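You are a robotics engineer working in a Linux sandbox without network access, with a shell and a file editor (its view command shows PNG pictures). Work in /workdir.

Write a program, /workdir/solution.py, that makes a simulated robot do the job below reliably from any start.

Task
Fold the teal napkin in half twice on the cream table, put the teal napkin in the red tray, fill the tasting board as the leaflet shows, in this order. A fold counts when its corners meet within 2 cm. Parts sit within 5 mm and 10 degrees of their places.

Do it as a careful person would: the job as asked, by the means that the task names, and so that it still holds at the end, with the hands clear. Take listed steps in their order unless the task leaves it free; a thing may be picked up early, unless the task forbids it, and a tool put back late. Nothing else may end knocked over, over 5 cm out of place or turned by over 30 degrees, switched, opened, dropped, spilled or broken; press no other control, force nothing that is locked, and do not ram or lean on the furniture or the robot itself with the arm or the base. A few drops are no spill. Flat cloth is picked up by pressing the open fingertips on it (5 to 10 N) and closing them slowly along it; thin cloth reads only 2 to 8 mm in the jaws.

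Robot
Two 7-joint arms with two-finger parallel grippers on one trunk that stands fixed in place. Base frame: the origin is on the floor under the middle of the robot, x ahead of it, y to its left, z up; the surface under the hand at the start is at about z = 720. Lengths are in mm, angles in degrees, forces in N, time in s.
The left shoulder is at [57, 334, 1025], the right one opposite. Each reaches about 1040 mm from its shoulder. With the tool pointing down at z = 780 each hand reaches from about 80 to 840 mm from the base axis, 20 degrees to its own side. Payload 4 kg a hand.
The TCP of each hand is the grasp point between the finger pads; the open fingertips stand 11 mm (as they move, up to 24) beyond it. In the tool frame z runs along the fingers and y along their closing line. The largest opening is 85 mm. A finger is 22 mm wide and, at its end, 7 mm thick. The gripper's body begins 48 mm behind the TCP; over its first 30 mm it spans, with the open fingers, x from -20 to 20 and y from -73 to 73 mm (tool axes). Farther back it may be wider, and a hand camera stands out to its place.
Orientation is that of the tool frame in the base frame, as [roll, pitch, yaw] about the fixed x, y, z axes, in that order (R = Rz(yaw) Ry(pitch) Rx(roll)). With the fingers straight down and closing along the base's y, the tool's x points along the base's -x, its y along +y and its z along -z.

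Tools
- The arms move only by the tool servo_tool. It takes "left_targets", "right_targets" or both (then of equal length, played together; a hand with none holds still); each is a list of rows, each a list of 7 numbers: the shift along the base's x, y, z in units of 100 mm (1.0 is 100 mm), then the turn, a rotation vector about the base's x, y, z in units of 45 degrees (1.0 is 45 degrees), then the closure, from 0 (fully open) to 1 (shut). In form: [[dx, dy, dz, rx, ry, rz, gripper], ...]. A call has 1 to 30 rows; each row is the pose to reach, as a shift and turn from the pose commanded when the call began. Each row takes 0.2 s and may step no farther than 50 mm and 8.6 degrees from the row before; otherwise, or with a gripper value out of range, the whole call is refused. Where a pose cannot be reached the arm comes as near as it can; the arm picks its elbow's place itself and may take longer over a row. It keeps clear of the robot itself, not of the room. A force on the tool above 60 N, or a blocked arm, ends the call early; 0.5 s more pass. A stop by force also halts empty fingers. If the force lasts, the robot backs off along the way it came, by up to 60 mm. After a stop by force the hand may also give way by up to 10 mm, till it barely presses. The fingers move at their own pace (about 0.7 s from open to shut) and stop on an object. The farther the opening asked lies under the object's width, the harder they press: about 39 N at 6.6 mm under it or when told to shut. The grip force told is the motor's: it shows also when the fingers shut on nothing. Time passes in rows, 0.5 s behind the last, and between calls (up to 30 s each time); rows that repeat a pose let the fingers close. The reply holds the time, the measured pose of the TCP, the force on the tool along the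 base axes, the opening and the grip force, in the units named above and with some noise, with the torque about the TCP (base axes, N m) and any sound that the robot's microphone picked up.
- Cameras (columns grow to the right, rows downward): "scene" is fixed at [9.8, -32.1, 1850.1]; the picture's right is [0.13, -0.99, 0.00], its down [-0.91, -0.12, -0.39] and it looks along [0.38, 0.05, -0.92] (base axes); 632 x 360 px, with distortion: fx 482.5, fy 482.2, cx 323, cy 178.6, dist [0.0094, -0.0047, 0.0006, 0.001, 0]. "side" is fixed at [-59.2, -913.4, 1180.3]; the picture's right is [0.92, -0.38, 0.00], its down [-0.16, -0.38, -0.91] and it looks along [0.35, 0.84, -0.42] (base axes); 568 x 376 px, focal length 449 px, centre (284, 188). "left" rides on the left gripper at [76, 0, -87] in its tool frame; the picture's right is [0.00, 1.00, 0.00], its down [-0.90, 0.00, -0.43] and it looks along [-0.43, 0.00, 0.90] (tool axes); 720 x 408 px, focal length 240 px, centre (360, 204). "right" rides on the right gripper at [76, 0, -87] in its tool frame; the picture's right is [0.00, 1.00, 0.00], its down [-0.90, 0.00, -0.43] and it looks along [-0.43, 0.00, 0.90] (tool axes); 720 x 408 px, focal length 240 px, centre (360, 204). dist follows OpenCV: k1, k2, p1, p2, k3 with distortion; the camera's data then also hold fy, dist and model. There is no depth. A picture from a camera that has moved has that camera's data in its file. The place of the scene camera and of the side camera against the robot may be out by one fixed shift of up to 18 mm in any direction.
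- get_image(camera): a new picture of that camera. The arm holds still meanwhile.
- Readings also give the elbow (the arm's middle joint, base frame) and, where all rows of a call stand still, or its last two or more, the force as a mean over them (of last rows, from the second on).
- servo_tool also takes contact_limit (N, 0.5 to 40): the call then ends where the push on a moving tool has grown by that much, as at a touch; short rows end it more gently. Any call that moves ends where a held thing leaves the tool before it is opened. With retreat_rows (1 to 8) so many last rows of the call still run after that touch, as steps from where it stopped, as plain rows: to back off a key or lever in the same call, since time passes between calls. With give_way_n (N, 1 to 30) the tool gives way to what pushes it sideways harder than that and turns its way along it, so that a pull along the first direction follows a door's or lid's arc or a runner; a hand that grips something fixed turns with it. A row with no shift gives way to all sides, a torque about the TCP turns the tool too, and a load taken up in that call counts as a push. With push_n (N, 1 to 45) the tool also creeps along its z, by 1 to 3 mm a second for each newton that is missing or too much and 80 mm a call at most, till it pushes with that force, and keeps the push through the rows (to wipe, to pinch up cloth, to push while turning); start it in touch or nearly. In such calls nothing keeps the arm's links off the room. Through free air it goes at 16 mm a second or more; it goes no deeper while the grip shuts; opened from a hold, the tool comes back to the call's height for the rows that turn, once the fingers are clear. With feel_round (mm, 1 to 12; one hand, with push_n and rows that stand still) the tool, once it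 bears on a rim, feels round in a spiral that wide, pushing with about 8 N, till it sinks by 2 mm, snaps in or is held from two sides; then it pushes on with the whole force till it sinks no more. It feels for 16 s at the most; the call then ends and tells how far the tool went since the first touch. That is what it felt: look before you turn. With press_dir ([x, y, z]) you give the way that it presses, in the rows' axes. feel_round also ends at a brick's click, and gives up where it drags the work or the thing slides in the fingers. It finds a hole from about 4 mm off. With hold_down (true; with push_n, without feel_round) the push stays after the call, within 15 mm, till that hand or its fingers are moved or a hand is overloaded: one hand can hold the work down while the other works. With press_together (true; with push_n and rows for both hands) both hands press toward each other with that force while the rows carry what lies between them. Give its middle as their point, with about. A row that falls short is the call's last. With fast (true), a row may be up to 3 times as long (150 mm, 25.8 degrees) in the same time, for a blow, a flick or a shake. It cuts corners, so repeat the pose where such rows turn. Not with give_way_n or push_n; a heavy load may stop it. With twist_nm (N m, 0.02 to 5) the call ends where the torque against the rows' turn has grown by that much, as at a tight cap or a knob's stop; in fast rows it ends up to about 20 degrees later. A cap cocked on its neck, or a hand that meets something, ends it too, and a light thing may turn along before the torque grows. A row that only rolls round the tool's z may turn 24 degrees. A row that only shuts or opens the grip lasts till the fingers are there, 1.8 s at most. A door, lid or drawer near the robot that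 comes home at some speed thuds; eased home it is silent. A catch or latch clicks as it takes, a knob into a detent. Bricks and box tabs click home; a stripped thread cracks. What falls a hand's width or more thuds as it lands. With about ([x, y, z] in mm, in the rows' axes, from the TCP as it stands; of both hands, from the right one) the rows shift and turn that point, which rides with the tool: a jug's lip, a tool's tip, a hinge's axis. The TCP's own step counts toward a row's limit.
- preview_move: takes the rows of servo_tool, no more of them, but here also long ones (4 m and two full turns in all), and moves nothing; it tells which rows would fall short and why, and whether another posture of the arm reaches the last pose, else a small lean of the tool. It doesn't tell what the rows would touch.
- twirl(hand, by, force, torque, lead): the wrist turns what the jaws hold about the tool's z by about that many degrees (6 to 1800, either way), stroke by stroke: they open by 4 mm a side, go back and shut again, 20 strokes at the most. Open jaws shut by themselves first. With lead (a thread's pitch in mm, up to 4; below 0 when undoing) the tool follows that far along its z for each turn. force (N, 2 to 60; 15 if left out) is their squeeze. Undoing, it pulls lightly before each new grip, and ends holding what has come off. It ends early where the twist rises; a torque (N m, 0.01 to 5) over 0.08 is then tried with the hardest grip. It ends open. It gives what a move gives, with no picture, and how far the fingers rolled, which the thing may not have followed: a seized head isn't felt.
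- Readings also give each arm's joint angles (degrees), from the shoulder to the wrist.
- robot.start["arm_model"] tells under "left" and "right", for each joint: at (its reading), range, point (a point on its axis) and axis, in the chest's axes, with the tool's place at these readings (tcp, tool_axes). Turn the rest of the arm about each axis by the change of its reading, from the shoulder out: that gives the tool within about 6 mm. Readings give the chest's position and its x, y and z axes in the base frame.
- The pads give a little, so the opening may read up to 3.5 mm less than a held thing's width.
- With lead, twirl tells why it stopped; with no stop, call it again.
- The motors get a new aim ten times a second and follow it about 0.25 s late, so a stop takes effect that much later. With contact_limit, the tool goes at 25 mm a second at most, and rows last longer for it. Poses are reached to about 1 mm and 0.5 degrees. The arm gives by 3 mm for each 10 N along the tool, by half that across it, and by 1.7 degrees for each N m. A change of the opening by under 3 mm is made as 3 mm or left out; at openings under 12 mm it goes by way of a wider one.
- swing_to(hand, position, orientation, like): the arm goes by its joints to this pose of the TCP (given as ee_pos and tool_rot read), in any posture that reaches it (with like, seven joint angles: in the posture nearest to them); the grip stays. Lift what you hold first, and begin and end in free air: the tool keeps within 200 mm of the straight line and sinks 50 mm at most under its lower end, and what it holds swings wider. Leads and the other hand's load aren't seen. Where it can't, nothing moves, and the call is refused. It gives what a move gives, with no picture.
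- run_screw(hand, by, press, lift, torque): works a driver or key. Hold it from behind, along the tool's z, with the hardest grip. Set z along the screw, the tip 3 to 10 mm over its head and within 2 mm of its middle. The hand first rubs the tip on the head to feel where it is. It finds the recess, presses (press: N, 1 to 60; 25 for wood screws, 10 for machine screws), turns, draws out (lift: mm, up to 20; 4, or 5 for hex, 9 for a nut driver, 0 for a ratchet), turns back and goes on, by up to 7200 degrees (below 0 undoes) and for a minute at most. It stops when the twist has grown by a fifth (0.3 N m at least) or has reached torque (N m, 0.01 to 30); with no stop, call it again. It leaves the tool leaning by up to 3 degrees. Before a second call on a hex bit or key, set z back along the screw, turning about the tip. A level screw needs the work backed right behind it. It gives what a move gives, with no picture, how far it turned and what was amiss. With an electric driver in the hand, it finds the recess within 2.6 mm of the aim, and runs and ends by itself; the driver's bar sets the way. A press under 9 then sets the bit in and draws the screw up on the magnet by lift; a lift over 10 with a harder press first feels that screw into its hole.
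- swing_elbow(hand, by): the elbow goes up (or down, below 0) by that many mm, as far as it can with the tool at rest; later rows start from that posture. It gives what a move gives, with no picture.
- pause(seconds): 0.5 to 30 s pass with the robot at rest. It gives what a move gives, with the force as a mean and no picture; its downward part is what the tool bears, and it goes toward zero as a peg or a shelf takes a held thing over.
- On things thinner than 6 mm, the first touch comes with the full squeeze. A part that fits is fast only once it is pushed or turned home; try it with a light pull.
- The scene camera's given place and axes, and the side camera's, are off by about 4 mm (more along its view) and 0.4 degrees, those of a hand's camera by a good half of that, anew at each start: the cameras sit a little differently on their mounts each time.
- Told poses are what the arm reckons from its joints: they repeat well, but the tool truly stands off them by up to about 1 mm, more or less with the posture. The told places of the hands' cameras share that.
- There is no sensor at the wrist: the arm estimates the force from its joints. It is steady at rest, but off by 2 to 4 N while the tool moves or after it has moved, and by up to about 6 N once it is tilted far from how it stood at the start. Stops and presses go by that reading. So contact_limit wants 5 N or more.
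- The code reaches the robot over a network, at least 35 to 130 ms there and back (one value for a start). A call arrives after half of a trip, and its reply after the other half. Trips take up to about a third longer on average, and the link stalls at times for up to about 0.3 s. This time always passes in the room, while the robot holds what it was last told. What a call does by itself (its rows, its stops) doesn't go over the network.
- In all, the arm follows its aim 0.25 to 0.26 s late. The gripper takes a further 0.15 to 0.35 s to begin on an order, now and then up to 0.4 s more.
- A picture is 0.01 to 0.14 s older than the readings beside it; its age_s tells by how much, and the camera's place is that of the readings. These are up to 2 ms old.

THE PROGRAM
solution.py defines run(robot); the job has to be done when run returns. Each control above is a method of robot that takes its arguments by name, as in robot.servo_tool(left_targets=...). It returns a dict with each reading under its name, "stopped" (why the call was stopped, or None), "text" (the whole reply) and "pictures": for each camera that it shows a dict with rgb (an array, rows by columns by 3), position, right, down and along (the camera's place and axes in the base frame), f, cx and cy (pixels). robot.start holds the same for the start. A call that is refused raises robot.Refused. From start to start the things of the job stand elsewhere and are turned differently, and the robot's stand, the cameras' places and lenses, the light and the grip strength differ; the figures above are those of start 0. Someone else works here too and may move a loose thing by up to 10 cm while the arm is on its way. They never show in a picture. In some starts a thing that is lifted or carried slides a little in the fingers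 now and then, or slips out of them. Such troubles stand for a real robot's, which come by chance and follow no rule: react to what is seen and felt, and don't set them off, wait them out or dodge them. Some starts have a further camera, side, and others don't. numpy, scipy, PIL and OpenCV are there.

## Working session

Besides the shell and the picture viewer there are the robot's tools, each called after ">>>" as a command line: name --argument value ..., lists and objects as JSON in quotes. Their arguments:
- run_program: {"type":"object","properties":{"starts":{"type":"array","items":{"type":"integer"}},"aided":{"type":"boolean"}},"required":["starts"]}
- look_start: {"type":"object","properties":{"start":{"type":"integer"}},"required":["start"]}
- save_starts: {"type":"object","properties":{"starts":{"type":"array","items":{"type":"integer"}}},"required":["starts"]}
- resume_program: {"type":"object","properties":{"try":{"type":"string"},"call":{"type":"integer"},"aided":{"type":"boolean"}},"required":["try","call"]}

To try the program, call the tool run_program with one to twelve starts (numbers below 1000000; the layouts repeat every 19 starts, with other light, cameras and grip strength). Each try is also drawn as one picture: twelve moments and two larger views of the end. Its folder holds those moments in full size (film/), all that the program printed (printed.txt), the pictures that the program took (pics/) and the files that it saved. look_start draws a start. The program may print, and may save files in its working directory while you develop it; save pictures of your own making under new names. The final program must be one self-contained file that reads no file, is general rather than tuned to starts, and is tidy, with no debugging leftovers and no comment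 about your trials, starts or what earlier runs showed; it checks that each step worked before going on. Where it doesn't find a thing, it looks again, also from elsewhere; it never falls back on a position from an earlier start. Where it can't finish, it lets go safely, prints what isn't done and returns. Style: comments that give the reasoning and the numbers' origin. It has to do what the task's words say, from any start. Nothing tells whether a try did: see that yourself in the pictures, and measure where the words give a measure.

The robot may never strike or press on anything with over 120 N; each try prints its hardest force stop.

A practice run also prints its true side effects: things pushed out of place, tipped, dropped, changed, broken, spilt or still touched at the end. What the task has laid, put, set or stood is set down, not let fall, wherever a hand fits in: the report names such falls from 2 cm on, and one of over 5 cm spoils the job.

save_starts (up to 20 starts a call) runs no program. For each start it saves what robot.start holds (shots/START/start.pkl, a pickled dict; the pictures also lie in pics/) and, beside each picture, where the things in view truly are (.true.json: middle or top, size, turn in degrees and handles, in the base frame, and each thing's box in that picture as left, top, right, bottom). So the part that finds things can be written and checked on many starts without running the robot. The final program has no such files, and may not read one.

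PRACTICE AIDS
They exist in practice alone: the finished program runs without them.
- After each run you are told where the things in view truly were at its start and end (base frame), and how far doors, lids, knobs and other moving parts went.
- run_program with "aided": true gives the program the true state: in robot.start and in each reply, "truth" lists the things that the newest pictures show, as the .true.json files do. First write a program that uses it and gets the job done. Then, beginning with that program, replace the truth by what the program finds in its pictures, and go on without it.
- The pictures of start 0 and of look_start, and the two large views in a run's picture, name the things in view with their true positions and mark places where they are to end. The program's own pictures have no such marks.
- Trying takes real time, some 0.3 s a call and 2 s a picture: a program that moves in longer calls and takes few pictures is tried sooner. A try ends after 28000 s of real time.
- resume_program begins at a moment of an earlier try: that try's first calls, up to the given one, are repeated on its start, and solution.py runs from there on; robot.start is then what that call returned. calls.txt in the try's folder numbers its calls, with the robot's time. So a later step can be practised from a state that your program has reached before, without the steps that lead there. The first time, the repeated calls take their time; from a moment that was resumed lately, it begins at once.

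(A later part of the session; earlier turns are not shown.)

```bash
cd /workdir && cat src/f_napkin.py
```

```text
class Napkin(Cloth):
    """Spreads the napkin, folds it twice and lays it in the tray."""

    def __init__(self, job, centre):
        super().__init__(job, centre)
        self.spine = None   # once it is folded twice: the direction from its middle to the last fold
        self.spot = None    # the square of free table on which it is to lie flat
        self.tail = None    # where a corner lies that is known to be a true one
        self.tried = []     # places in the heap that were no good to start from

    def choose_spot(self):
        """Chooses the square nearest to the robot's middle that leaves room for the hands beside the board and rack.

        The tray and the tasters can be moved out of its way; it gives way to the tasters where that costs little.
        """
        x, rim = max(self.room.near_edge + SIDE / 2 + 20, 450.0), np.linspace(-1, 1, 15) * SIDE / 2

        def leftmost(without, room):
            for y in np.arange(-20.0, -400, -5):
                hem = np.stack([x + rim, np.full(len(rim), y + SIDE / 2)], 1)
                if all(self.room.gap(hem - [0, inside], without).min() > room for inside in (0, 70, 140)):
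                    break
            return y

        y, generous = leftmost(FLAVOURS + ("tray",), 55), leftmost(("tray",), 55)
        self.spot = Box((x, generous if generous > max(y - 70, -190) else y), 0, (SIDE, SIDE), 0)
        dbg.log('spot', self.spot.centre)  #D

    # ---- spreading

    def look_left(self, over, height=340.0):
        return Outline(self.job.view("left", over, height, 180), self.room)

    def fan_out(self):
        """Trails the napkin from the right hand, so that the corner farthest from it lies free at the tail."""
        spot, length = self.spot, np.sqrt(2) * SIDE - 15 - self.grip["right"][0]
        tail = np.array([445.0, spot.centre[1] + 50])   # no farther out, or the left hand could not reach it
        end = self.held_at("right", at(tail - [0, length + 10], TABLE + 55), 90)
        self.trail({"right": end}, -spot.axes[1], self.over_table(length, length, 55))
        outline = self.look_left(tail - [0, 80])
        dbg.cloth('fan', outline, self.tips("right"))  #D
        return outline

    def tent(self, tail):
        """Trails the napkin from the right hand's corner and from a hem of the corner across from it.

        The cloth falls into two flaps of unequal size, and the larger one stands out beyond the smaller, with its
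        corner as a single layer.
        """
        # The far hem is the better one: the larger flap then comes to lie on top.
        k = max((0, 1), key=lambda k: min(tail.lengths[k], 100) + 15 * np.sign(tail.legs[k][0] - tail.legs[1 - k][0]))
        inward = perp(tail.legs[k]) * np.sign(perp(tail.legs[k]) @ tail.inward)
        along = np.clip(tail.lengths[k] - 25, 50, 110)
        pose = self.pinch_pose("left", tail.p + along * tail.legs[k] + HEM_DEPTH * inward, bearing(inward))
        self.job.travel("left", pose.shifted(60 * UP))
        self.pinch_at("left", pose, bearing(inward))

        # The cloth between the two grips, less what the fingers cover and gather.
        inset = self.grip["right"][0] / np.sqrt(2)
        span = np.hypot(SIDE - along - PINCH_OPENING / 2 - inset, SIDE - HEM_DEPTH - 11 - inset) - 8
        left = np.array([self.room.near_edge + 330, self.spot.centre[1] + 115])
        right, skew = left - [0, span], 30 * np.sign(perp(self.tips("right")[:2] - pose.p[:2]) @ inward)
        dbg.log('  hem', k, np.round(tail.lengths), 'span', round(span))  #D
        self.trail({"left": self.held_at("left", at(left, self.floor(left) + 12), -90 + skew),
                    "right": self.held_at("right", at(right, self.floor(right) + 12), 97)},
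                   heading(0), self.over_edge(0.78 * SIDE, left[0], 18))
        self.let_go({"left": 15 * heading(0)})
        outline = self.look_left(left - [110, 110])
        dbg.cloth('tent', outline, self.tips("right"))  #D
        return outline

    def open_out(self, corner, grip):
        """Starts from one corner, lays a neighbour of it open, and trails the napkin flat by two corners."""
        self.take_corner("right", corner, grip)
        outline, held = self.fan_out(), self.tips("right")
        tail = max(outline.corners, key=lambda c: norm(c.p - held[:2]), default=None)
        if tail is None:
            raise Setback("the napkin did not trail out")
        if norm(at(tail.p, TABLE) - held) < 1.1 * SIDE:
            self.tail = tail.p   # what the hand holds is no corner, but what hung lowest is one
            raise Setback("the first grip was not on a corner")
        # A sharp tail is folded along its diagonal, with its two hems on each other.
        if 65 < tail.angle < 115 and max(tail.lengths) > 55:
            outline, held = self.tent(tail), self.tips("right")
            tail = max(outline.corners, key=lambda c: norm(c.p - held[:2]), default=tail)
        found = [c for c in outline.corners if 0.8 * SIDE < norm(at(c.p, TABLE) - held) < 1.05 * SIDE
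                 and abs(c.angle - 88) < 18 and c.misses(held) < 18 and min(c.lengths) > 40]
        if not found:
            raise Setback("no second corner shows")
        corner = min(found, key=lambda c: abs(c.angle - 90) + c.misses(held))
        sign = np.sign(perp(corner.p - held[:2]) @ corner.inward)
        # A tail that lies clean belongs to a large flap underneath, whose face is not the one that the hand holds.
        if dbg.var('dc', 1) and self.hem_faults(tail, corner) < 25 and min(tail.lengths) > 45:
            self.let_go({"right": 20 * heading(-90)})
            self.lay_flat(tail, corner, sign)
        else:
            self.take_corner("left", corner, turn=90 - bearing(corner.p - held[:2]))
            self.lay_flat(None, None, sign)

    def lay_flat(self, left, right, sign):
        """Takes the two ends of a hem and trails the napkin onto the spot: away from the robot if sign is 1."""
        ends = {}
        if left:
            turn = wrap(90 - bearing(left.p - right.p))
            self.job.travel("left", self.job.camera_over("left", left.p + [0, 60], 300, 180))
            self.take_corner("right", right, turn=turn)
            self.take_corner("left", left, turn=turn)
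        dbg.log('  flat', bool(left), sign)  #D
        for hand, side in zip(HANDS, (1, -1)):
            # Each ridge shortens the hem between the hands by about a sixth of the opening that gathered it.
            (depth, opening), outward = self.grip[hand], np.array([sign, side])
            end = self.spot.place(outward * (SIDE / 2 - depth / np.sqrt(2) - np.array([0, opening / 6])))
            ends[hand] = self.held_at(hand, at(end, TABLE + 10), bearing(-outward))
        length = SIDE - 22
        course = self.over_edge(length, end[0], 10) if sign > 0 else self.over_table(length, length, 10)
        self.trail(ends, sign * self.spot.axes[0], course)
        dbg.truth('trailed', 'scene')  #D
        for hand, pose in ends.items():
            self.iron(hand, pose.shifted(-8 * UP))

    @staticmethod
    def hem_faults(a, b):
        """How far, in degrees and millimetres, two corners are from being the ends of one open hem."""
        length = norm(a.p - b.p)
        return abs(a.angle - 90) + abs(b.angle - 90) + a.misses(b.p) + b.misses(a.p) + max(abs(length - SIDE + 5) - 10, 0)

    def neighbours(self, outline):
        """The two corners that are most surely the ends of one hem, as `lay_flat` takes them; or None."""
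        pairs = []
        for a in outline.corners:
            for b in outline.corners:
                way = a.p - b.p
                if way[1] > -60 and self.hem_faults(a, b) < 60:
                    short = sum(max(60 - length, 0) for length in a.lengths + b.lengths)
                    sign = np.sign(perp(way) @ (outline.centre - a.p))
                    cost = self.hem_faults(a, b) + 0.3 * short + 0.2 * abs(wrap(bearing(way) - 90)) - 15 * sign
                    pairs.append((cost, a, b, sign))
        return min(pairs, key=lambda pair: pair[0])[1:] if pairs and outline.area > 0.55 * SIDE ** 2 else None

    def first_corner(self, outline):
        """A true corner is sharp, has straight legs and stands far out of the heap."""
        usual = 75 if outline.area < 0.3 * SIDE ** 2 else 88   # in a heap the corners are arched and look sharper

        def merit(c):
            again = any(norm(c.p - place) < 25 for place in self.tried)
            return min(*c.lengths, 40) + norm(c.p - outline.centre) - abs(c.angle - usual) + 0.4 * c.p[1] - 200 * again

        corner = max(outline.corners, key=merit, default=None)
        if corner is None:
            corner = Corner(outline.points[np.argmax(outline.points[:, 1])], (heading(-45), heading(-135)), (0, 0))
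        self.tried.append(corner.p)
        return corner

    def spread(self):
        """Works until the napkin lies flat; gives its corners."""
        for attempt in range(8):
            outline = self.look()
            if outline.square(0):
                return outline.square(0)
            dbg.limit()  #D
            pair = self.neighbours(outline)
            tail, self.tail = self.tail is not None and outline.corner_near(self.tail, 25), None
            try:
                if pair:
                    self.lay_flat(*pair)
                elif tail:
                    self.open_out(tail, FREE_CORNER if tail.angle > 72 else HEAP_CORNER)
                else:
                    self.open_out(self.first_corner(outline), HEAP_CORNER)
            except Setback as why:
                dbg.log('SETBACK', why)  #D
                self.put_down(self.spot.centre)
        raise GiveUp("the napkin would not lie flat")

    def square_up(self, corners):
        """Irons creased corners and stretches the shorter diagonal; gives the corners as they lie then.

        Wrinkles along one diagonal shorten the other, and no folds can bring the corners of a rhombus together.
        """
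        hands = ("right", "right", "left", "left")
        for hand, corner in zip(hands, corners):
            if corner.angle < 80:
                pose = self.pinch_pose(hand, corner.p + 30 * corner.inward, bearing(corner.inward))
                self.job.travel(hand, pose.but(opening=0.0).shifted(35 * UP))
                self.iron(hand, pose)
        shorter, longer = sorted([[("right", corners[0].p), ("left", corners[2].p)], [("left", corners[3].p), ("right", corners[1].p)]],
                                 key=lambda pair: norm(pair[0][1] - pair[1][1]))
        (holder, near), (puller, far) = shorter
        way, short = unit(far - near), norm(longer[0][1] - longer[1][1]) - norm(far - near)
        if short > 9:
            for hand, place in ((holder, near + 45 * way), (puller, far - 45 * way)):
                pose = self.pinch_pose(hand, place, bearing(way), 30.0)
                self.job.travel(hand, pose.shifted(30 * UP))
                now = self.touch(hand, pose)
                if hand == holder:
                    self.arms.play({hand: [now] * 2}, push_n=PINCH_FORCE, press_dir=[0, 0, -1], hold_down=True)
            pull = at((short + 12) * way, 0)
            self.press(puller, [now.shifted(pull * part) for part in (0, 0.25, 0.5, 0.75, 1, 1, 1)])
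            dbg.truth('pulled', 'scene')  #D
            self.press(puller, [now.shifted(pull * part) for part in (0.8, 0.6, 0.5)])
            self.arms.move({hand: self.arms.pose(hand).shifted(40 * UP) for hand in HANDS}, step=20)
        elif min(c.angle for c in corners) >= 80:
            return corners
        return self.look().square(0)

    # ---- folding

    def fold(self, grips, way, end, length, stretch):
        """Lifts the fold's line by `grips` so that both halves hang alike, and lays them down together.

        The fold comes to lie across `way` at the place `end`.
        """
        ends, middle = {}, (grips["left"].p + grips["right"].p) / 2
        across = unit((grips["left"].p - grips["right"].p)[:2])
        span, turn = norm(grips["left"].p - grips["right"].p) + stretch, wrap(bearing(way) + 90 - bearing(across), 180)
        for hand, side in zip(HANDS, (1, -1)):
            pose, out = grips[hand], side * heading(bearing(across) + turn)
            ends[hand] = pose.but(p=at(end + out * span / 2, middle[2] + LOOP), yaw=pose.yaw + turn, opening=0.0,
                                  lean=-out * norm(pose.lean) * (span < SIDE / 2))
        self.trail(ends, way, self.over_table(length, length, LOOP))
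        dbg.truth('down', 'scene')  #D
        self.let_go({hand: 45 * way for hand in HANDS})

    def first_fold(self, corners):
        # The half that comes to lie underneath ends about 5 mm short, so it gets that much more.
        right, left = (corners[0].p + corners[1].p) / 2, (corners[2].p + corners[3].p) / 2
        across, half, grips = unit(left - right), norm(left - right) / 2, {}
        self.centre = (left + right) / 2 + 2.5 * perp(across)
        for hand, side in (("right", -1), ("left", 1)):
            grips[hand] = self.pinch_pose(hand, self.centre + side * (half - HEM_DEPTH) * across, bearing(across))
            self.job.travel(hand, grips[hand].shifted(60 * UP))
            self.pinch_at(hand, grips[hand], bearing(-side * across))
            dbg.truth('pinched', hand)  #D
        self.fold(grips, self.spot.axes[0], self.spot.place([50, 0]), SIDE / 2 - 18, 4)

    def oblong(self, height=400.0, yaw=-90.0):
        """The rectangle round the folded napkin, its first axis the longer."""
        outline = self.look(height, yaw, TABLE + 4)
        box = outline.rectangle()
        if box.size[0] < box.size[1]:
            box = Box(box.centre, box.yaw + 90, box.size[::-1], 0)
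        return box, outline

    def crease(self, start, end):
        """Dabs a fold's loop flat between two places, so that it can no longer roll."""
        yaw, count = self.arms.allowed_yaw("right", (start + end) / 2, bearing(end - start) + 90, 180), round(norm(end - start) / 100)
        poses = [Pose(at(start + (end - start) * (i + 0.5) / count, TABLE + tip_reach(45) + 1), yaw, opening=45.0) for i in range(count)]
        self.job.travel("right", poses[0].shifted(30 * UP))
        for pose in poses:
            self.job.go({"right": [pose.shifted(30 * UP), pose.shifted(8 * UP), pose, pose, pose, pose.shifted(30 * UP)]})

    def slide(self, box, centre, turn):
        """Presses the wide-open fingertips on the folded napkin, which then slides and turns with them as a whole."""
        yaw = self.arms.allowed_yaw("right", box.centre, box.yaw + 90, 180, -140 - turn / 2)
        pose = Pose(at(box.centre, TABLE + tip_reach(FULL_OPEN) + 3), yaw)
        self.job.travel("right", pose.shifted(16 * UP))
        now = self.touch("right", pose)
        self.arms.move({"right": now.but(p=at(centre, now.p[2]), yaw=now.yaw + turn)}, step=20, push_n=5, press_dir=[0, 0, -1])
        self.job.go({"right": self.arms.pose("right").shifted(60 * UP)})
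        self.centre = centre

    def second_fold(self):
        box, outline = self.oblong(yaw=-180)
        if dbg.var('crease', 1):
            loop = box.centre + (box.size[1] / 2 - 9) * box.axes[1] * np.sign(box.axes[1][0])
            self.crease(loop - box.axes[0] * SIDE / 2, loop + box.axes[0] * SIDE / 2)
            dbg.truth('creased', 'scene')  #D
        # The hands can only work side by side, so the long way must lie along x; the first fold's loop goes to the left.
        centre = self.spot.place([np.clip(450 - self.spot.centre[0], self.room.near_edge + 175 - self.spot.centre[0], 0), 0])
        self.slide(box, centre, wrap(-box.yaw, 180) % 180)
        box, outline = self.oblong()
        way = heading(wrap(box.yaw, 180))
        across, grips = perp(way), {}
        for hand, side, depth in (("right", -1, HEM_DEPTH + 11), ("left", 1, HEM_DEPTH + 9)):
            # The hands are 11 cm apart: their cameras face outwards and they lean apart by 13 degrees.
            place = outline.edge_towards(box.centre - 6 * way, side * across) - side * depth * across
            pose = Pose(at(place, TABLE + 2), bearing(way) + side * 270, -13 * side * across, PINCH_OPENING + 2)
            grips[hand] = pose.but(p=pose.p - TIP * pose.axes[:, 2])
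            self.job.travel(hand, grips[hand].shifted(at(100 * side * across, 150)))
            self.job.go({hand: grips[hand].shifted(40 * UP)})
            self.pinch_at(hand, grips[hand], bearing(-side * across))
            dbg.truth('pinched', hand)  #D
        self.fold(grips, way, box.centre + 70 * way, SIDE / 2 - 15, dbg.var('stretch', 12))
        self.job.go({hand: self.arms.pose(hand).shifted(at(120 * side * across, 80)) for hand, side in zip(HANDS, (1, -1))})
        self.spine = way

    # ---- tray

    def folded(self, height=330.0):
        """The rectangle round the twice folded napkin, its first axis towards the last fold."""
        outline = self.look(height, z=TABLE + 6)
        box = outline.rectangle()
        turns = round(wrap(bearing(self.spine) - box.yaw) / 90)
        box = Box(box.centre, box.yaw + 90 * turns, box.size[::-1] if turns % 2 else box.size, 0)
        self.spine = box.axes[0]
        return box, outline

    def into_tray(self):
        """Draws the napkin over the tray's rim by its last fold. It never hangs, so its layers stay on each other."""
        tray, (box, outline) = self.room.things["tray"], self.folded()

        def trouble(way):
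            stage = tray.centre - 220 * way
            tight = max(self.room.table.distance(stage) + 110, 0) + max(125 - self.room.gap(stage, ["tray"]), 0)
            return norm(stage - box.centre) + 10 * tight + 0.3 * abs(wrap(bearing(way) - box.yaw))

        way = min((heading(tray.yaw + 90 * k) for k in range(4)), key=trouble)
        stage = tray.centre - 220 * way
        for _ in range(3):
            turn = wrap(bearing(way) - box.yaw)
            if abs(turn) < 12 and abs((stage - box.centre) @ perp(way)) < 25 and -15 < (stage - box.centre) @ way < 80:
                break
            self.slide(box, stage, turn)
            self.spine = way
            box, outline = self.folded()
            dbg.truth('staged'); dbg.log('  turn', round(turn), 'left', round(wrap(bearing(way) - box.yaw)), (stage - box.centre).round())  #D
        place = outline.edge_towards(box.centre, self.spine) - 24 * self.spine
        pose = self.pinch_pose("right", place, box.yaw)
        self.job.travel("right", pose.shifted(60 * UP))
        self.pinch_at("right", pose, box.yaw + 180)
        # The fingertips pass 25 mm over the rim, and go on as they sink to the tray's floor, to keep the cloth taut.
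        end, yaw = tray.centre + (box.size[0] / 2 - 20) * way, pose.yaw + wrap(bearing(way) - box.yaw)
        course = [at(place + 8 * self.spine, TABLE + 45), at(end - 110 * way, TABLE + 45), at(end - 20 * way, TABLE + 40), at(end, TABLE + 16)]
        poses = [self.job.fingertips_at("right", point, yaw, 0.0, level=True) for point in course]
        self.carry({"right": poses}, step=14)
        dbg.truth('drawn', 'right')  #D
        self.iron("right", poses[-1].shifted(-10 * UP), PINCH_OPENING + 4)
        self.centre, self.spine = tray.centre, way
        box, outline = self.folded()
        if np.abs(tray.local(outline.points)).max() > 108:
            raise GiveUp("the napkin lies on the tray's rim")
```

```bash
cd /workdir && cat exp/q.py exp/common.py exp/e10.py; cat build.sh
```

```text
def resume(robot,run,start):
    a=X(robot)
    for h in HANDS:
        if a.width(h)<12: a.opening[h]=0.0
    import sys,re; sys.path.insert(0,'/workdir'); import tr
    T={t['name']:t for t in tr.truth(start%19)}; a.picture('scene'); T.update(a.truth); room=Room()
    for k,(size,height,radius) in SHAPES.items():
        t=T[dbg.NAMES.get(k,k+' taster')]; box=Box(t.get('centre',t.get('top')),wrap(t['yaw']+90,90),size,height,radius)
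        if k=='table': room.table=box
        else: room.things[k]=box
    for l in open(f'/workdir/runs/{run}_start{start}/log.txt'):
        m=re.match(r'lens (\w+) \[(.*?)\]',l)
        if m: a.lens[m[1]]=np.array(m[2].split(),float)
    job=Job(a,room); n=Napkin(job,np.array(T['teal napkin']['centre'][:2])); n.choose_spot()
    return a,job,n
def wid(a,tag=''):
    log('   ',a.reply['clock'],tag,*[f"{h[0]} z={a.pose(h).p[2]} w={a.width(h)} s={a.squeeze(h)} F={a.force(h).round()}" for h in HANDS])
def ws(a): return ' '.join(f"{h[0]} {a.width(h)}/{a.squeeze(h):.0f}" for h in HANDS)
def push(a,rows,force=8): a.play(rows,push_n=force,press_dir=[0,0,-1])
def pinch2(n,grips,force=8,rows=9,again=3):
    a=n.arms; out=[]
    n.job.go({h:[p.shifted(9*UP),p.shifted(3*UP)] for h,p in grips.items()},step=30)
    now={h:a.pose(h) for h in grips}
    push(a,{h:[p]*3+[p.but(opening=o) for o in np.linspace(p.opening,0,rows+1)] for h,p in now.items()},force); out.append(ws(a))
    for k in range(again):
        loose=[h for h in grips if a.width(h)>4 or a.squeeze(h)<15]
        if not loose: break
        push(a,{h:[a.pose(h).but(opening=o) for o in (a.width(h)+6+4*k,0)] for h in loose},force); out.append(ws(a))
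    log('  ',a.reply['clock'],'pinch',' | '.join(out))
def unpinch2(n,grips,force=8):
    a=n.arms
    push(a,{h:[a.pose(h).but(opening=o) for o in np.linspace(12,p.opening-2,5)] for h,p in grips.items()},force)
    n.job.go({h:a.pose(h).shifted(14*UP) for h in grips})
def grips2(n,opening=66,depth=(26,24),lean=(13,13),bias=0):
    box,outline=n.oblong(); box.yaw=wrap(box.yaw,180); near,far=[outline.corner_near(p,35).p for p in box.corners()[:2]]
    way=unit(far-near); across,grips=perp(way),{}; box.centre=(near+far)/2+75*across
    for hand,side,d,l in zip(('right','left'),(-1,1),depth,lean):
        place=outline.edge_towards(box.centre-bias*way,side*across)-side*d*across
        pose=Pose(at(place,TABLE+11*np.sin(np.radians(l))),bearing(way)+side*270,-l*side*across,opening)
        grips[hand]=pose.but(p=pose.p-tip_reach(opening)*pose.axes[:,2])
        n.job.travel(hand,grips[hand].shifted(at(100*side*across,150)))
        n.job.go({hand:grips[hand].shifted(40*UP)})
    return grips,way,across,box
def scan(n,offsets,opening=66,rows=9,**k):
    grips,way,across,box=grips2(n,opening,bias=0,**k)
    for d in offsets:
        g={h:p.shifted(at(d*way,0)) for h,p in grips.items()}; log('offset',d)
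        n.job.go({h:p.shifted(20*UP) for h,p in g.items()})
        pinch2(n,g,rows=rows); dbg.truth('pinched','right'); unpinch2(n,g)
    dbg.truth('end','right')
def fold2(n,opening=66,force=8,stretch=2,rows=9,drag=70,low=22,pitch=0,release=(24,30,35),**k):
    a=n.arms; grips,way,across,box=grips2(n,opening,**k)
    pinch2(n,grips,force,rows); dbg.truth('pinched','right')
    ends={h:a.pose(h).but(opening=0.0).shifted(at(s*stretch/2*across,0)) for h,s in zip(grips,(-1,1))}
    L=SIDE/2-opening/2+4; c=n.over_table(L+8,L-6,low); x0=c[0][0]+drag-110
    def pose(g,x,z,p=0):
        q=g.but(lean=g.lean-p*way); return q.but(p=g.p+TIP*g.axes[:,2]+at(x*way,z)-TIP*q.axes[:,2])
    n.carry({h:[pose(g,0,20),pose(g,0,L+35),pose(g,-x0,L+35)] for h,g in ends.items()},step=20,rest=3); dbg.truth('hang','right')
    n.carry({h:[pose(g,110-drag-b,z) for b,z in c] for h,g in ends.items()},step=22); dbg.truth('down','right')
    n.carry({h:[pose(g,110,low,pitch)] for h,g in ends.items()},step=14); dbg.truth('dragged','right'); wid(a)
    now={h:a.pose(h).but(opening=release[0]) for h in HANDS}; a.move(now,rest=2); dbg.truth('opened','right')
    a.move({h:[p.shifted(at(release[1]*way,release[2])),p.shifted(at(1.2*release[1]*way,release[2]+40))] for h,p in now.items()},step=14)
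    n.job.go({h:a.pose(h).shifted(at(90*s*across,60)) for h,s in zip(HANDS,(1,-1))}); n.spine=way; n.centre=box.centre+30*way
    dbg.truth('end','scene')
def fold3(n,opening=70,force=8,stretch=2,rows=9,low=14,dip=30,pitch=30,release=(20,15,40),shake=0,**k):
    a=n.arms; grips,way,across,box=grips2(n,opening,**k)
    pinch2(n,grips,force,rows); dbg.truth('pinched','right')
    tips={h:n.tips(h) for h in grips}; mid=(tips['left']+tips['right'])/2; span=norm(tips['left']-tips['right'])+stretch; turn=-bearing(way)
    base={h:a.pose(h).but(opening=0.0) for h in grips}; L=SIDE/2-opening/2+4; edge=n.room.near_edge; x0=max(edge-35,(edge+150)/2)
    def pose(h,x,z,p=0,t=1):
        q=base[h].turned(turn*t); q=q.but(lean=q.lean-p*heading(0)); s=1 if h=='left' else -1
        return q.but(p=at(np.array([x,mid[1]])+s*span/2*heading(90-turn*(1-t)),mid[2]+z)-TIP*q.axes[:,2])
    n.carry({h:[pose(h,mid[0],20,0,0),pose(h,mid[0],L+45,0,0),pose(h,x0+60,L+45,pitch),pose(h,x0,L+45,pitch)] for h in HANDS},step=20,rest=4); dbg.truth('hang','right'); a.picture('side')
    n.carry({h:[pose(h,x0,dip,pitch)] for h in HANDS},step=20,rest=2); dbg.truth('dipped','right')
    n.carry({h:[pose(h,edge+30,dip,pitch),pose(h,edge+110,low+4,pitch),pose(h,edge+190,low,pitch)] for h in HANDS},step=14); dbg.truth('dragged','right'); wid(a)
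    now={h:a.pose(h).but(opening=release[0]) for h in HANDS}; a.move(now,rest=2); dbg.truth('opened','right'); way=heading(0)
    a.move({h:[p.shifted(at(release[1]*way,release[2])),p.shifted(at(1.2*release[1]*way,release[2]+40))] for h,p in now.items()},step=14)
    n.job.go({h:a.pose(h).shifted(at(90*s*across,60)) for h,s in zip(HANDS,(1,-1))}); n.spine=way; n.centre=np.array([edge+120,mid[1]])
    dbg.truth('end','scene')
def run(robot):
    f=sorted(glob.glob('/workdir/q/*.py'))[0]; src=open(f).read(); os.rename(f,'variant.txt'); log('VARIANT',f,src.split('\n')[1])
    g=globals(); g['robot']=robot; exec(src,g)

import time,os,glob
class Limit(Exception): pass
class Dbg:
    a=None; cap=1e9
    def log(s,*a):
        with open('log.txt','a') as f: print(*a,file=f)
    V={}
    def var(s,k,d): return s.V.get(k,d)
    def limit(s):
        if s.a.reply['clock']>s.cap: raise Limit()
    def own(s):
        n=s.a.truth.get('teal napkin'); return n and np.array(n['own_corners'])
    def truth(s,tag,cam=None):
        if not s.a.aided: 
            s.log(s.a.reply['clock'],tag); return
        if cam: s.a.picture(cam)
        o=s.own(); d=lambda i,j:round(norm(o[i]-o[j])); n=s.a.truth['teal napkin']
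        s.log(s.a.reply['clock'],'#%d'%s.a.n,tag,o.astype(int).tolist(),'d',d(0,1),d(1,2),d(2,3),d(3,0),'x',d(0,2),d(1,3),'top',n['top_z'],'open',n['lies_open'])
    def cloth(s,tag,o,held=None):
        s.truth(tag)
        if o.area: s.log('    area %.2f'%(o.area/SIDE**2),o.whole,o.rectangle().size.round(),[(c.p.round().tolist(),round(c.angle),np.round(c.lengths).tolist())+(() if held is None else (round(norm(at(c.p,TABLE)-held)),)) for c in o.corners if c.angle<125])
    NAMES={'table':'cream table','board':'tasting board','rack':'garnish rack','leaflet':'tasting leaflet','tray':'red tray','number':'table number','spoon':'gelato spoon','wafer':'wafer roll'}
    def near(s,name,xy):
        name=s.NAMES.get(name,name if 'taster' in name else name+' taster')
        c=[t for t in getattr(s.a,'all',[]) if t['name']==name]
        return min(c,key=lambda t:norm(np.array(t.get('centre',t.get('top'))[:2])-xy[:2]),default=None)
    def found(s,name,box,rating):
        t=s.near(name,box.centre)
        s.log('  found',name,'%.2f'%rating,box.centre.round(),*(('err',(box.centre-t.get('centre',t.get('top'))[:2]).round(1),'' if name in FLAVOURS else round(wrap(box.yaw-t['yaw'],90),1)) if t else ()))
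    def aim(s,name,xy):
        s.cur=name; t=s.near(name,xy); s.log(s.a.reply['clock'],'#%d'%s.a.n,'AIM',name,(xy[:2]-t['centre'][:2]).round(1) if t else '')
    def part(s,tag,parts=None,mouth=None):
        a=s.a; out=[]; r=a.reply; snd=[l for l in r['text'].split('\n') if 'click' in l or 'thud' in l]
        if tag in('above','released','LOST'): a.picture('left')
        if parts: s.foot=parts.foot_place(); out=['foot',s.foot.round(1)]+(['to mouth',(s.foot-mouth).round(1)] if mouth is not None else [])
        t=s.near(s.cur,s.foot)
        if t: out+=['true',np.array(t['centre'][:2]+t['foot_top_z'][:1]).astype(int),'tilt',t['tilt'],'yaw',t['yaw']]
        s.log('  ',r['clock'],tag,*out,'w',a.width('left'),a.squeeze('left'),'F',a.force('left').round(),*snd)
dbg=Dbg(); log=dbg.log; np.set_printoptions(suppress=True)
class X(Arms):
    def __init__(s,robot):
        super().__init__(robot); s.truth={}; s.keep(robot.start); s.aided=bool(s.truth); dbg.a=s; s.n=0
    def keep(s,r):
        if r.get('truth'):
            s.all=r['truth']
            for t in r['truth']: s.truth[t['name']]=t
    def call(s,tool,**k):
        r=super().call(tool,**k); s.keep(r); s.n+=1
        if r['stopped'] and 'contact_limit' not in k: log('STOP',tool,r['stopped'])
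        odd=[l[:170]+str([np.round(r[h+'_elbow']).tolist() for h in HANDS]) for l in r['text'].split('\n') if 'short' in l or 'sound' in l or 'heard' in l]
        if odd: log('TEXT',r['clock'],odd)
        return r
    def picture(s,c):
        r=s.robot.get_image(camera=c); s.keep(r); s.n+=1
        return View(r['pictures'][c], s.width(c), s.lens[c]) if c in HANDS else None
    def thing(s,name): return s.truth.get(name)
    def st(s,h,tag=''):
        p=s.pose(h); log(f"{tag} t={s.reply['clock']} {h} p={p.p} yaw={p.yaw:.1f} lean={p.lean.round(1)} F={s.force(h)} w={s.width(h)} q={np.round(s.reply[h+'_joint angles']).tolist()}")
def home(a):
    r=a.call('swing_to',hand='left',position=[340,330,1050],orientation=[180,0,-90],like=[0,20,-10,90,5,70,80]); a.unwrap_yaw('left')
def start_no(): return int(os.getcwd().split('start')[-1])
def run(robot):
    a=X(robot); k=start_no(); dbg.cap=250; dbg.V=dict(crease=1,dc=k//19%2,stretch=(4,14)[k%2])
    job=Job(a,Room()); scout=Scout(job); parts=Parts(job,scout); tray=Tray(job,scout)
    try:
        n=Napkin(job,scout.survey().centre); log('SURVEY',a.reply['clock'],time.strftime('%M:%S'))
        if k>=1900:
            job.park('right')
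            for name,step in parts.steps():
                log('STEP',name,a.reply['clock'])
                try: job.retry(step,lambda:parts.recover(name.split()[0] if 'taster' in name else 'rack'),2)
                except GiveUp as e: log('GIVEUP',name,repr(e))
            job.view('left',job.room.things['board'].centre,330,180)
        else:
            n.choose_spot(); tray.clear_away(n.spot,n.centre); parts.clear_away(n.spot)
            c=n.spread(); log('FLAT',a.reply['clock'],time.strftime('%M:%S'))
            c=n.square_up(c)
            if c is None: raise GiveUp('not square')
            n.first_fold(c); n.second_fold(); n.folded(); log('FOLDED',a.reply['clock'])
            tray.slide_to(np.zeros(2),n.centre); n.into_tray()
    except (GiveUp,Limit) as e: log('GIVEUP',repr(e))
    log('END',a.reply['clock'],time.strftime('%M:%S'))
#!/bin/bash
cd /workdir; cat src/*.py > solution.py; for f in "$@"; do cat exp/$f.py >> solution.py; done; python3 -m py_compile solution.py; date
```

```bash
cd /workdir && cat src/c_find.py src/f_tray.py
```

```text
# ------------------------------------------------------------------ models
# A model lists groups of points, in the thing's own axes and from the table up, with the shade that each group shows.
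# The sizes were measured in pictures of the parts.

BOARD_TOP, TASTER_TOP, RACK_TOP, RACK_FLOOR = 20.0, 59.0, 29.0, 7.0
WELLS = dict(zip(FLAVOURS, [(-8, 88), (-8, 8), (-8, -72)]))
HOLES = {(30, 108): "number", (30, 54): "spoon", (30, -26): "spoon", (30, -106): "spoon"}
PEGS = {   # length, thickness between the jaws, width, and the radii of the stem and of its hole
    "number": (88, 9, 28, 4.0, 5.0), "spoon": (88, 6, 18, 3.0, 3.9), "wafer": (70, 10, 10, 5.0, 5.5)}
SLOTS = {y: kind for y, kind in zip(range(-120, 121, 40), ["number"] + 3 * ["spoon"] + 3 * ["wafer"])}
SHAPES = {   # footprint, height and rounding
    "table": ((610, 1290), 0, 0), "board": ((96, 245), BOARD_TOP, 0), "rack": ((50, 275), 95, 0),
    "leaflet": ((193, 420), 265, 0), "tray": ((210, 210), 20, 10), **{name: ((0, 0), 60, 25) for name in FLAVOURS},
}


def lattice(xs, ys, zs):
    return np.array([(x, y, z) for x in xs for y in ys for z in zs], float)


def rings(centres, radii, z, count=8):
    return np.array([at(np.add(centre, r * heading(360 * i / count + 20 * r)), z)
                     for centre in centres for r in radii for i in range(count)])


def frames(size, offsets, z, count=4):
    """Points along a rectangle's edges, moved outwards by each of the offsets."""
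    (a, b), along = np.divide(size, 2), np.linspace(-0.8, 0.8, count)
    return np.concatenate([points for d in offsets
                           for points in (lattice((-a - d, a + d), b * along, [z]), lattice(a * along, (-b - d, b + d), [z]))])


def peg_points(kind, place, foot):
    """Points on a peg that stands at `place` with its foot at that height."""
    across, heights = {"number": ((-11, 11), (62, 72, 85)), "spoon": ((-5, 0, 5), (66, 75, 84)),
                       "wafer": ((-2, 2), (42, 50, 58, 66))}[kind]
    return lattice([place[0]], np.add(place[1], across), np.add(foot, heights))


def model(name, slots=SLOTS):
    size = SHAPES[name][0]
    if name == "table":
        def near(insets):
            return lattice(np.subtract(insets, size[0] / 2), np.linspace(-600, 600, 21), [0])
        return [("edge", near((-1, 1))), ("not edge", near((5, 10, 25))), ("vanilla", near((3, 10, 25))),
                ("edge", frames(size, (-6, 0, 6), 0, 16)), ("not edge", frames(size, (-20,), 0, 12))]
    if name == "board":
        return [("wood", frames(size, (-1.5, -4, -12), BOARD_TOP)), ("not wood", frames(size, (2, 7, 16), BOARD_TOP))]
    if name == "tray":
        return [("red", frames((230, 230), (-1.5, -4, -12, -40), 20)), ("not red", frames((230, 230), (1.5, 4, 12), 20))]
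    if name == "leaflet":
        def face(ys):
            return np.array([(193 * (t - 0.5), y, 265 * t) for t in np.linspace(0.02, 0.5, 10) for y in ys])
        return [("edge", face((-212, -208))), ("white", face((-204, -200))), ("not edge", face((-202,))),
                ("edge", lattice((-98, -95), np.linspace(-200, 200, 20), [0]))]
    if name == "rack":
        pegs = [(kind, np.concatenate([peg_points(kind, (0, y), RACK_FLOOR) for y in slots if slots[y] == kind]))
                for kind in sorted(set(slots.values()))]
        rim = np.arange(-130, 131, 20)
        return pegs + [("white", lattice((-22, -14, 14, 22), rim, [RACK_TOP])), ("not white", lattice((-40,), rim, [0])),
                       ("not white", np.concatenate([rings([(0, y) for y in SLOTS], [1.5], RACK_TOP, 3)]))]
    return [("dark", rings([(0, 0)], (1.5, 3.5), TASTER_TOP, 4)), (name, rings([(0, 0)], (10, 14), TASTER_TOP - 5)),
            ("edge", rings([(0, 0)], (24,), 33, 16)), ("not edge", rings([(0, 0)], (12,), TASTER_TOP - 5))]


def rate(views, groups, centres, yaw):
    """How well a model fits the views at each of the centres: the geometric mean of its groups' fits."""
    rating = np.ones(len(centres))
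    for shade, points in groups:
        turned = np.column_stack([Box((0, 0), yaw, (0, 0), 0).place(points[:, :2]), TABLE + points[:, 2]])
        places = np.column_stack([centres, np.zeros(len(centres))])[:, None] + turned
        fit, seen = sum(view.sample(places, np.dstack([view.shade(shade), view.clear])).sum(1) for view in views).T
        rating *= fit / np.maximum(seen, 0.4 * len(points)) + 0.01   # a group that is mostly hidden proves little
    return rating ** (1 / len(groups))


def match(views, name, centre, reach, yaw=0.0, turn=0.0, slots=SLOTS, allowed=None):
    """The best placing of a thing within `reach` (along x and y) of a centre and `turn` of a yaw, and its rating."""
    groups, (size, height, radius) = model(name, slots), SHAPES[name]
    step, reach = (12.0 if name in ("board", "tray") else 4.0), np.ones(2) * reach
    swing = np.degrees(step / max(norm(size) / 2, 1))
    while True:
        xs, ys = (step * np.arange(-n, n + 1) for n in np.ceil(reach / step))
        centres = np.asarray(centre, float)[:2] + np.stack(np.meshgrid(xs, ys), -1).reshape(-1, 2)
        yaws = yaw + swing * np.arange(-np.ceil(turn / swing), np.ceil(turn / swing) + 1)
        ratings = np.array([rate(views, groups, centres, angle) for angle in yaws]) * (allowed(centres) if allowed else 1)
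        i, j = np.unravel_index(np.argmax(ratings), ratings.shape)
        centre, yaw = centres[j], yaws[i]
        if step < 0.6:
            return Box(centre, yaw, size, height, radius), float(ratings[i, j])
        reach, turn, step, swing = np.full(2, 1.3 * step), 1.3 * swing * (turn > 0), step / 3, swing / 3


class Scout:
    """Finds things with the hands' cameras and keeps the room up to date."""

    SURE = {"table": 0.5, "leaflet": 0.4, "board": 0.7, "tray": 0.7, "rack": 0.65, **dict.fromkeys(FLAVOURS, 0.5)}
    TURN = {"board": 20, "rack": 20, "tray": 45}

    def __init__(self, job):
        self.job, self.arms, self.room = job, job.arms, job.room

    def spot(self, name, views, centre, reach, turn=None):
        """Notes where a thing is if the views show it within reach of a centre; tells whether they do."""
        room = self.room

        def free(centres):   # the leaflet has pictures of tasters, and the rack has dark spots
            others = [room.things[other] for other in ("leaflet", "rack") if other in room.things]
            return np.all([box.distance(centres) > 12 for box in others] + [room.table.distance(centres) < -12], axis=0)

        box, rating = match(views, name, centre, reach, room.things[name].yaw if name in room.things else 0.0,
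                            self.TURN.get(name, 0) if turn is None else turn, room.slots, free if name in FLAVOURS else None)
        dbg.found(name, box, rating)  #D
        if rating > self.SURE[name]:
            room.things[name] = box
        return rating > self.SURE[name]

    def search(self, name, centre=None):
        """Looks for a thing round the place where it should be: from two sides, then from higher up and farther."""
        hand = "right" if name == "tray" else "left"
        centre = self.room.things[name].centre if centre is None else centre
        self.job.park(OTHER[hand])
        for height, yaw, aside, reach in ((330, 180, 60, 130), (450, 90, 90, 250), (450, 180, 200, 380)):
            yaw = yaw if hand == "left" else -yaw
            views = [self.job.view(hand, centre + side * aside * perp(heading(yaw)), height, yaw) for side in (1, -1)]
            if self.spot(name, views, centre, reach):
                return
        raise GiveUp(f"the {name} is not to be seen")

    def confirm(self, name, view):
        """Finds a thing more exactly in a close view, which also shows whether someone has moved it."""
        box = self.room.things[name]
        if not self.spot(name, [view], box.centre, 8, min(self.TURN.get(name, 0), 2)):
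            self.search(name)
            raise Setback(f"the {name} was not where it had been")
        return self.room.things[name]

    def survey(self):
        """Finds everything; gives the middle of the napkin. The first views are from above the tallest things."""
        arms, room, views = self.arms, self.room, {hand: [] for hand in HANDS}
        self.job.straighten("left")
        for left, right in ((330, -400), (130, -230)):
            self.job.go({"left": Pose([400, left, 1050], 90), "right": Pose([450, right, 1050], -90)}, step=45)
            for hand in HANDS:
                views[hand].append(arms.picture(hand))
        everywhere = views["left"] + views["right"]
        room.table, rating = match(everywhere, "table", (580, -75), 180)
        dbg.found("table", room.table, rating)  #D
        if rating < self.SURE["table"]:
            raise GiveUp("the table is not to be seen")
        for name, hand, local, reach in (("leaflet", "left", (190, 380), (50, 120)), ("board", "left", (-100, 300), (170, 250)),
                                         ("rack", "left", (40, 300), (130, 200)), ("tray", "right", (0, -300), (200, 250))):
            if not self.spot(name, views[hand], room.table.place(local), reach):
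                self.search(name, room.table.place(local))
        self.calibrate("right", "tray", 400)
        self.calibrate("left", "board", 215)
        between = (room.things["board"].centre + room.things["rack"].centre) / 2
        close = [self.job.view("left", between + [0, y], 360, 180) for y in (110, -130)]
        for name in FLAVOURS:
            if not self.spot(name, close, between, (230, 380)):
                self.search(name, between)
        return max((Outline(view, room) for view in everywhere + close), key=lambda outline: outline.area * (1 + outline.whole))

    def sightings(self, name, view):
        """Pairs of a place on a thing, in its own axes, and where the view shows it."""
        box = self.confirm(name, view)
        if name == "tray":
            return [((0, 0), at(box.centre, TABLE + box.height))]
        seen = [(local, view.hole(at(box.place(local), TABLE + BOARD_TOP), PEGS[kind][4])) for local, kind in HOLES.items()]
        return [(local, place) for local, place in seen if place is not None]

    def calibrate(self, hand, name, height):
        """Finds how far a camera sits off its told place: that error turns with the hand, while a thing stays put."""
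        yaws = (25, 205) if hand == "left" else (-90, -270)
        seen = []
        for yaw in yaws:
            view = self.job.view(hand, self.room.things[name].centre, height, yaw)
            seen += [(view, local, place) for local, place in self.sightings(name, view)]
        # The unknowns are the thing's shift and turn, and the camera's shift; a slight pull to 0 settles what is not seen.
        box, rows, errors = self.room.things[name], [0.05 * np.eye(6)], [np.zeros(6)]
        for view, local, place in seen:
            ray, arm = place - view.position, box.place(local) - box.centre
            moves = view.axes[:, :2] - np.outer(view.axes[:, 2], ray[:2] / ray[2])
            rows.append(np.column_stack([np.eye(2), perp(arm) / 100, -moves.T]))
            errors.append(place[:2] - box.place(local))
        fit = np.linalg.lstsq(np.concatenate(rows), np.concatenate(errors), rcond=None)[0]
        box.centre, box.yaw = box.centre + fit[:2], box.yaw + np.degrees(fit[2] / 100)
        self.arms.lens[hand] += fit[3:]
        dbg.log('lens', hand, fit[3:].round(1), len(seen), np.abs(np.concatenate(rows) @ fit - np.concatenate(errors))[6:].max().round(1)); dbg.found(name, box, 9)  #D


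class Tray:
    """Slides the tray out of the napkin's way and back again, with the right hand."""

    def __init__(self, job, scout):
        self.job, self.arms, self.room, self.scout = job, job.arms, job.room, scout
        self.moved = np.zeros(2)

    def look(self):
        self.job.park("left")
        return self.scout.confirm("tray", self.job.view("right", self.room.things["tray"].centre, 330, -90))

    def slide(self, by, napkin):
        """Shuts the fingers on the middle of a wall that is handy and far from the napkin, and draws the tray along."""
        tray, options = self.look(), []
        for k in range(4):
            out = heading(tray.yaw + 90 * k)
            place = tray.centre + 112 * out
            yaw = self.arms.allowed_yaw("right", place, bearing(out) + 90, 180)
            pose = self.job.fingertips_at("right", at(place, TABLE + 8), yaw, 30.0)
            cost = 3 * norm(pose.lean) + max(190 - norm(place - napkin), 0) + 0.05 * norm(place - self.arms.SHOULDER["right"][:2])
            options.append((cost + 100 * (not self.arms.reaches("right", pose.shifted(at(by, 0)))), pose))
        pose = min(options, key=lambda option: option[0])[1]
        self.job.travel("right", pose.shifted(30 * UP))
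        self.job.go({"right": pose}, step=6, contact_limit=10)
        self.job.go({"right": pose.but(opening=0.0)}, rest=3)
        self.arms.move({"right": pose.but(opening=0.0).shifted(at(by, 0))}, step=25)
        now = self.arms.pose("right").but(opening=30.0)
        tray.centre, self.moved = tray.centre + (now.p - pose.p)[:2], self.moved + (now.p - pose.p)[:2]
        self.arms.move({"right": now}, rest=2)
        self.job.go({"right": now.shifted(70 * UP)})
        self.look()

    def slide_to(self, moved, napkin):
        def action():
            if norm(moved - self.moved) > 15:
                self.slide(moved - self.moved, napkin)
        self.job.retry(action, lambda: self.job.lift("right"))

    def clear_away(self, area, napkin):
        """Takes the shortest shift that leaves 45 mm round an area and keeps the tray on the table."""
        shifts = lattice(np.arange(-150, 151, 10), np.arange(-350, 1, 10), [0])[:, :2]
        rim = self.room.things["tray"].place(frames((230, 230), [0], 0, 9)[:, :2] * 1.02)
        rims, lengths = rim + shifts[:, None], np.linalg.norm(shifts, axis=1)
        overhang = np.maximum(self.room.table.distance(rims).max(1) - max(self.room.table.distance(rim).max(), -20), 0)
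        self.slide_to(shifts[np.argmin(lengths + 10 * np.maximum(45 - area.distance(rims).min(1), 0) + 30 * overhang)], napkin)
```

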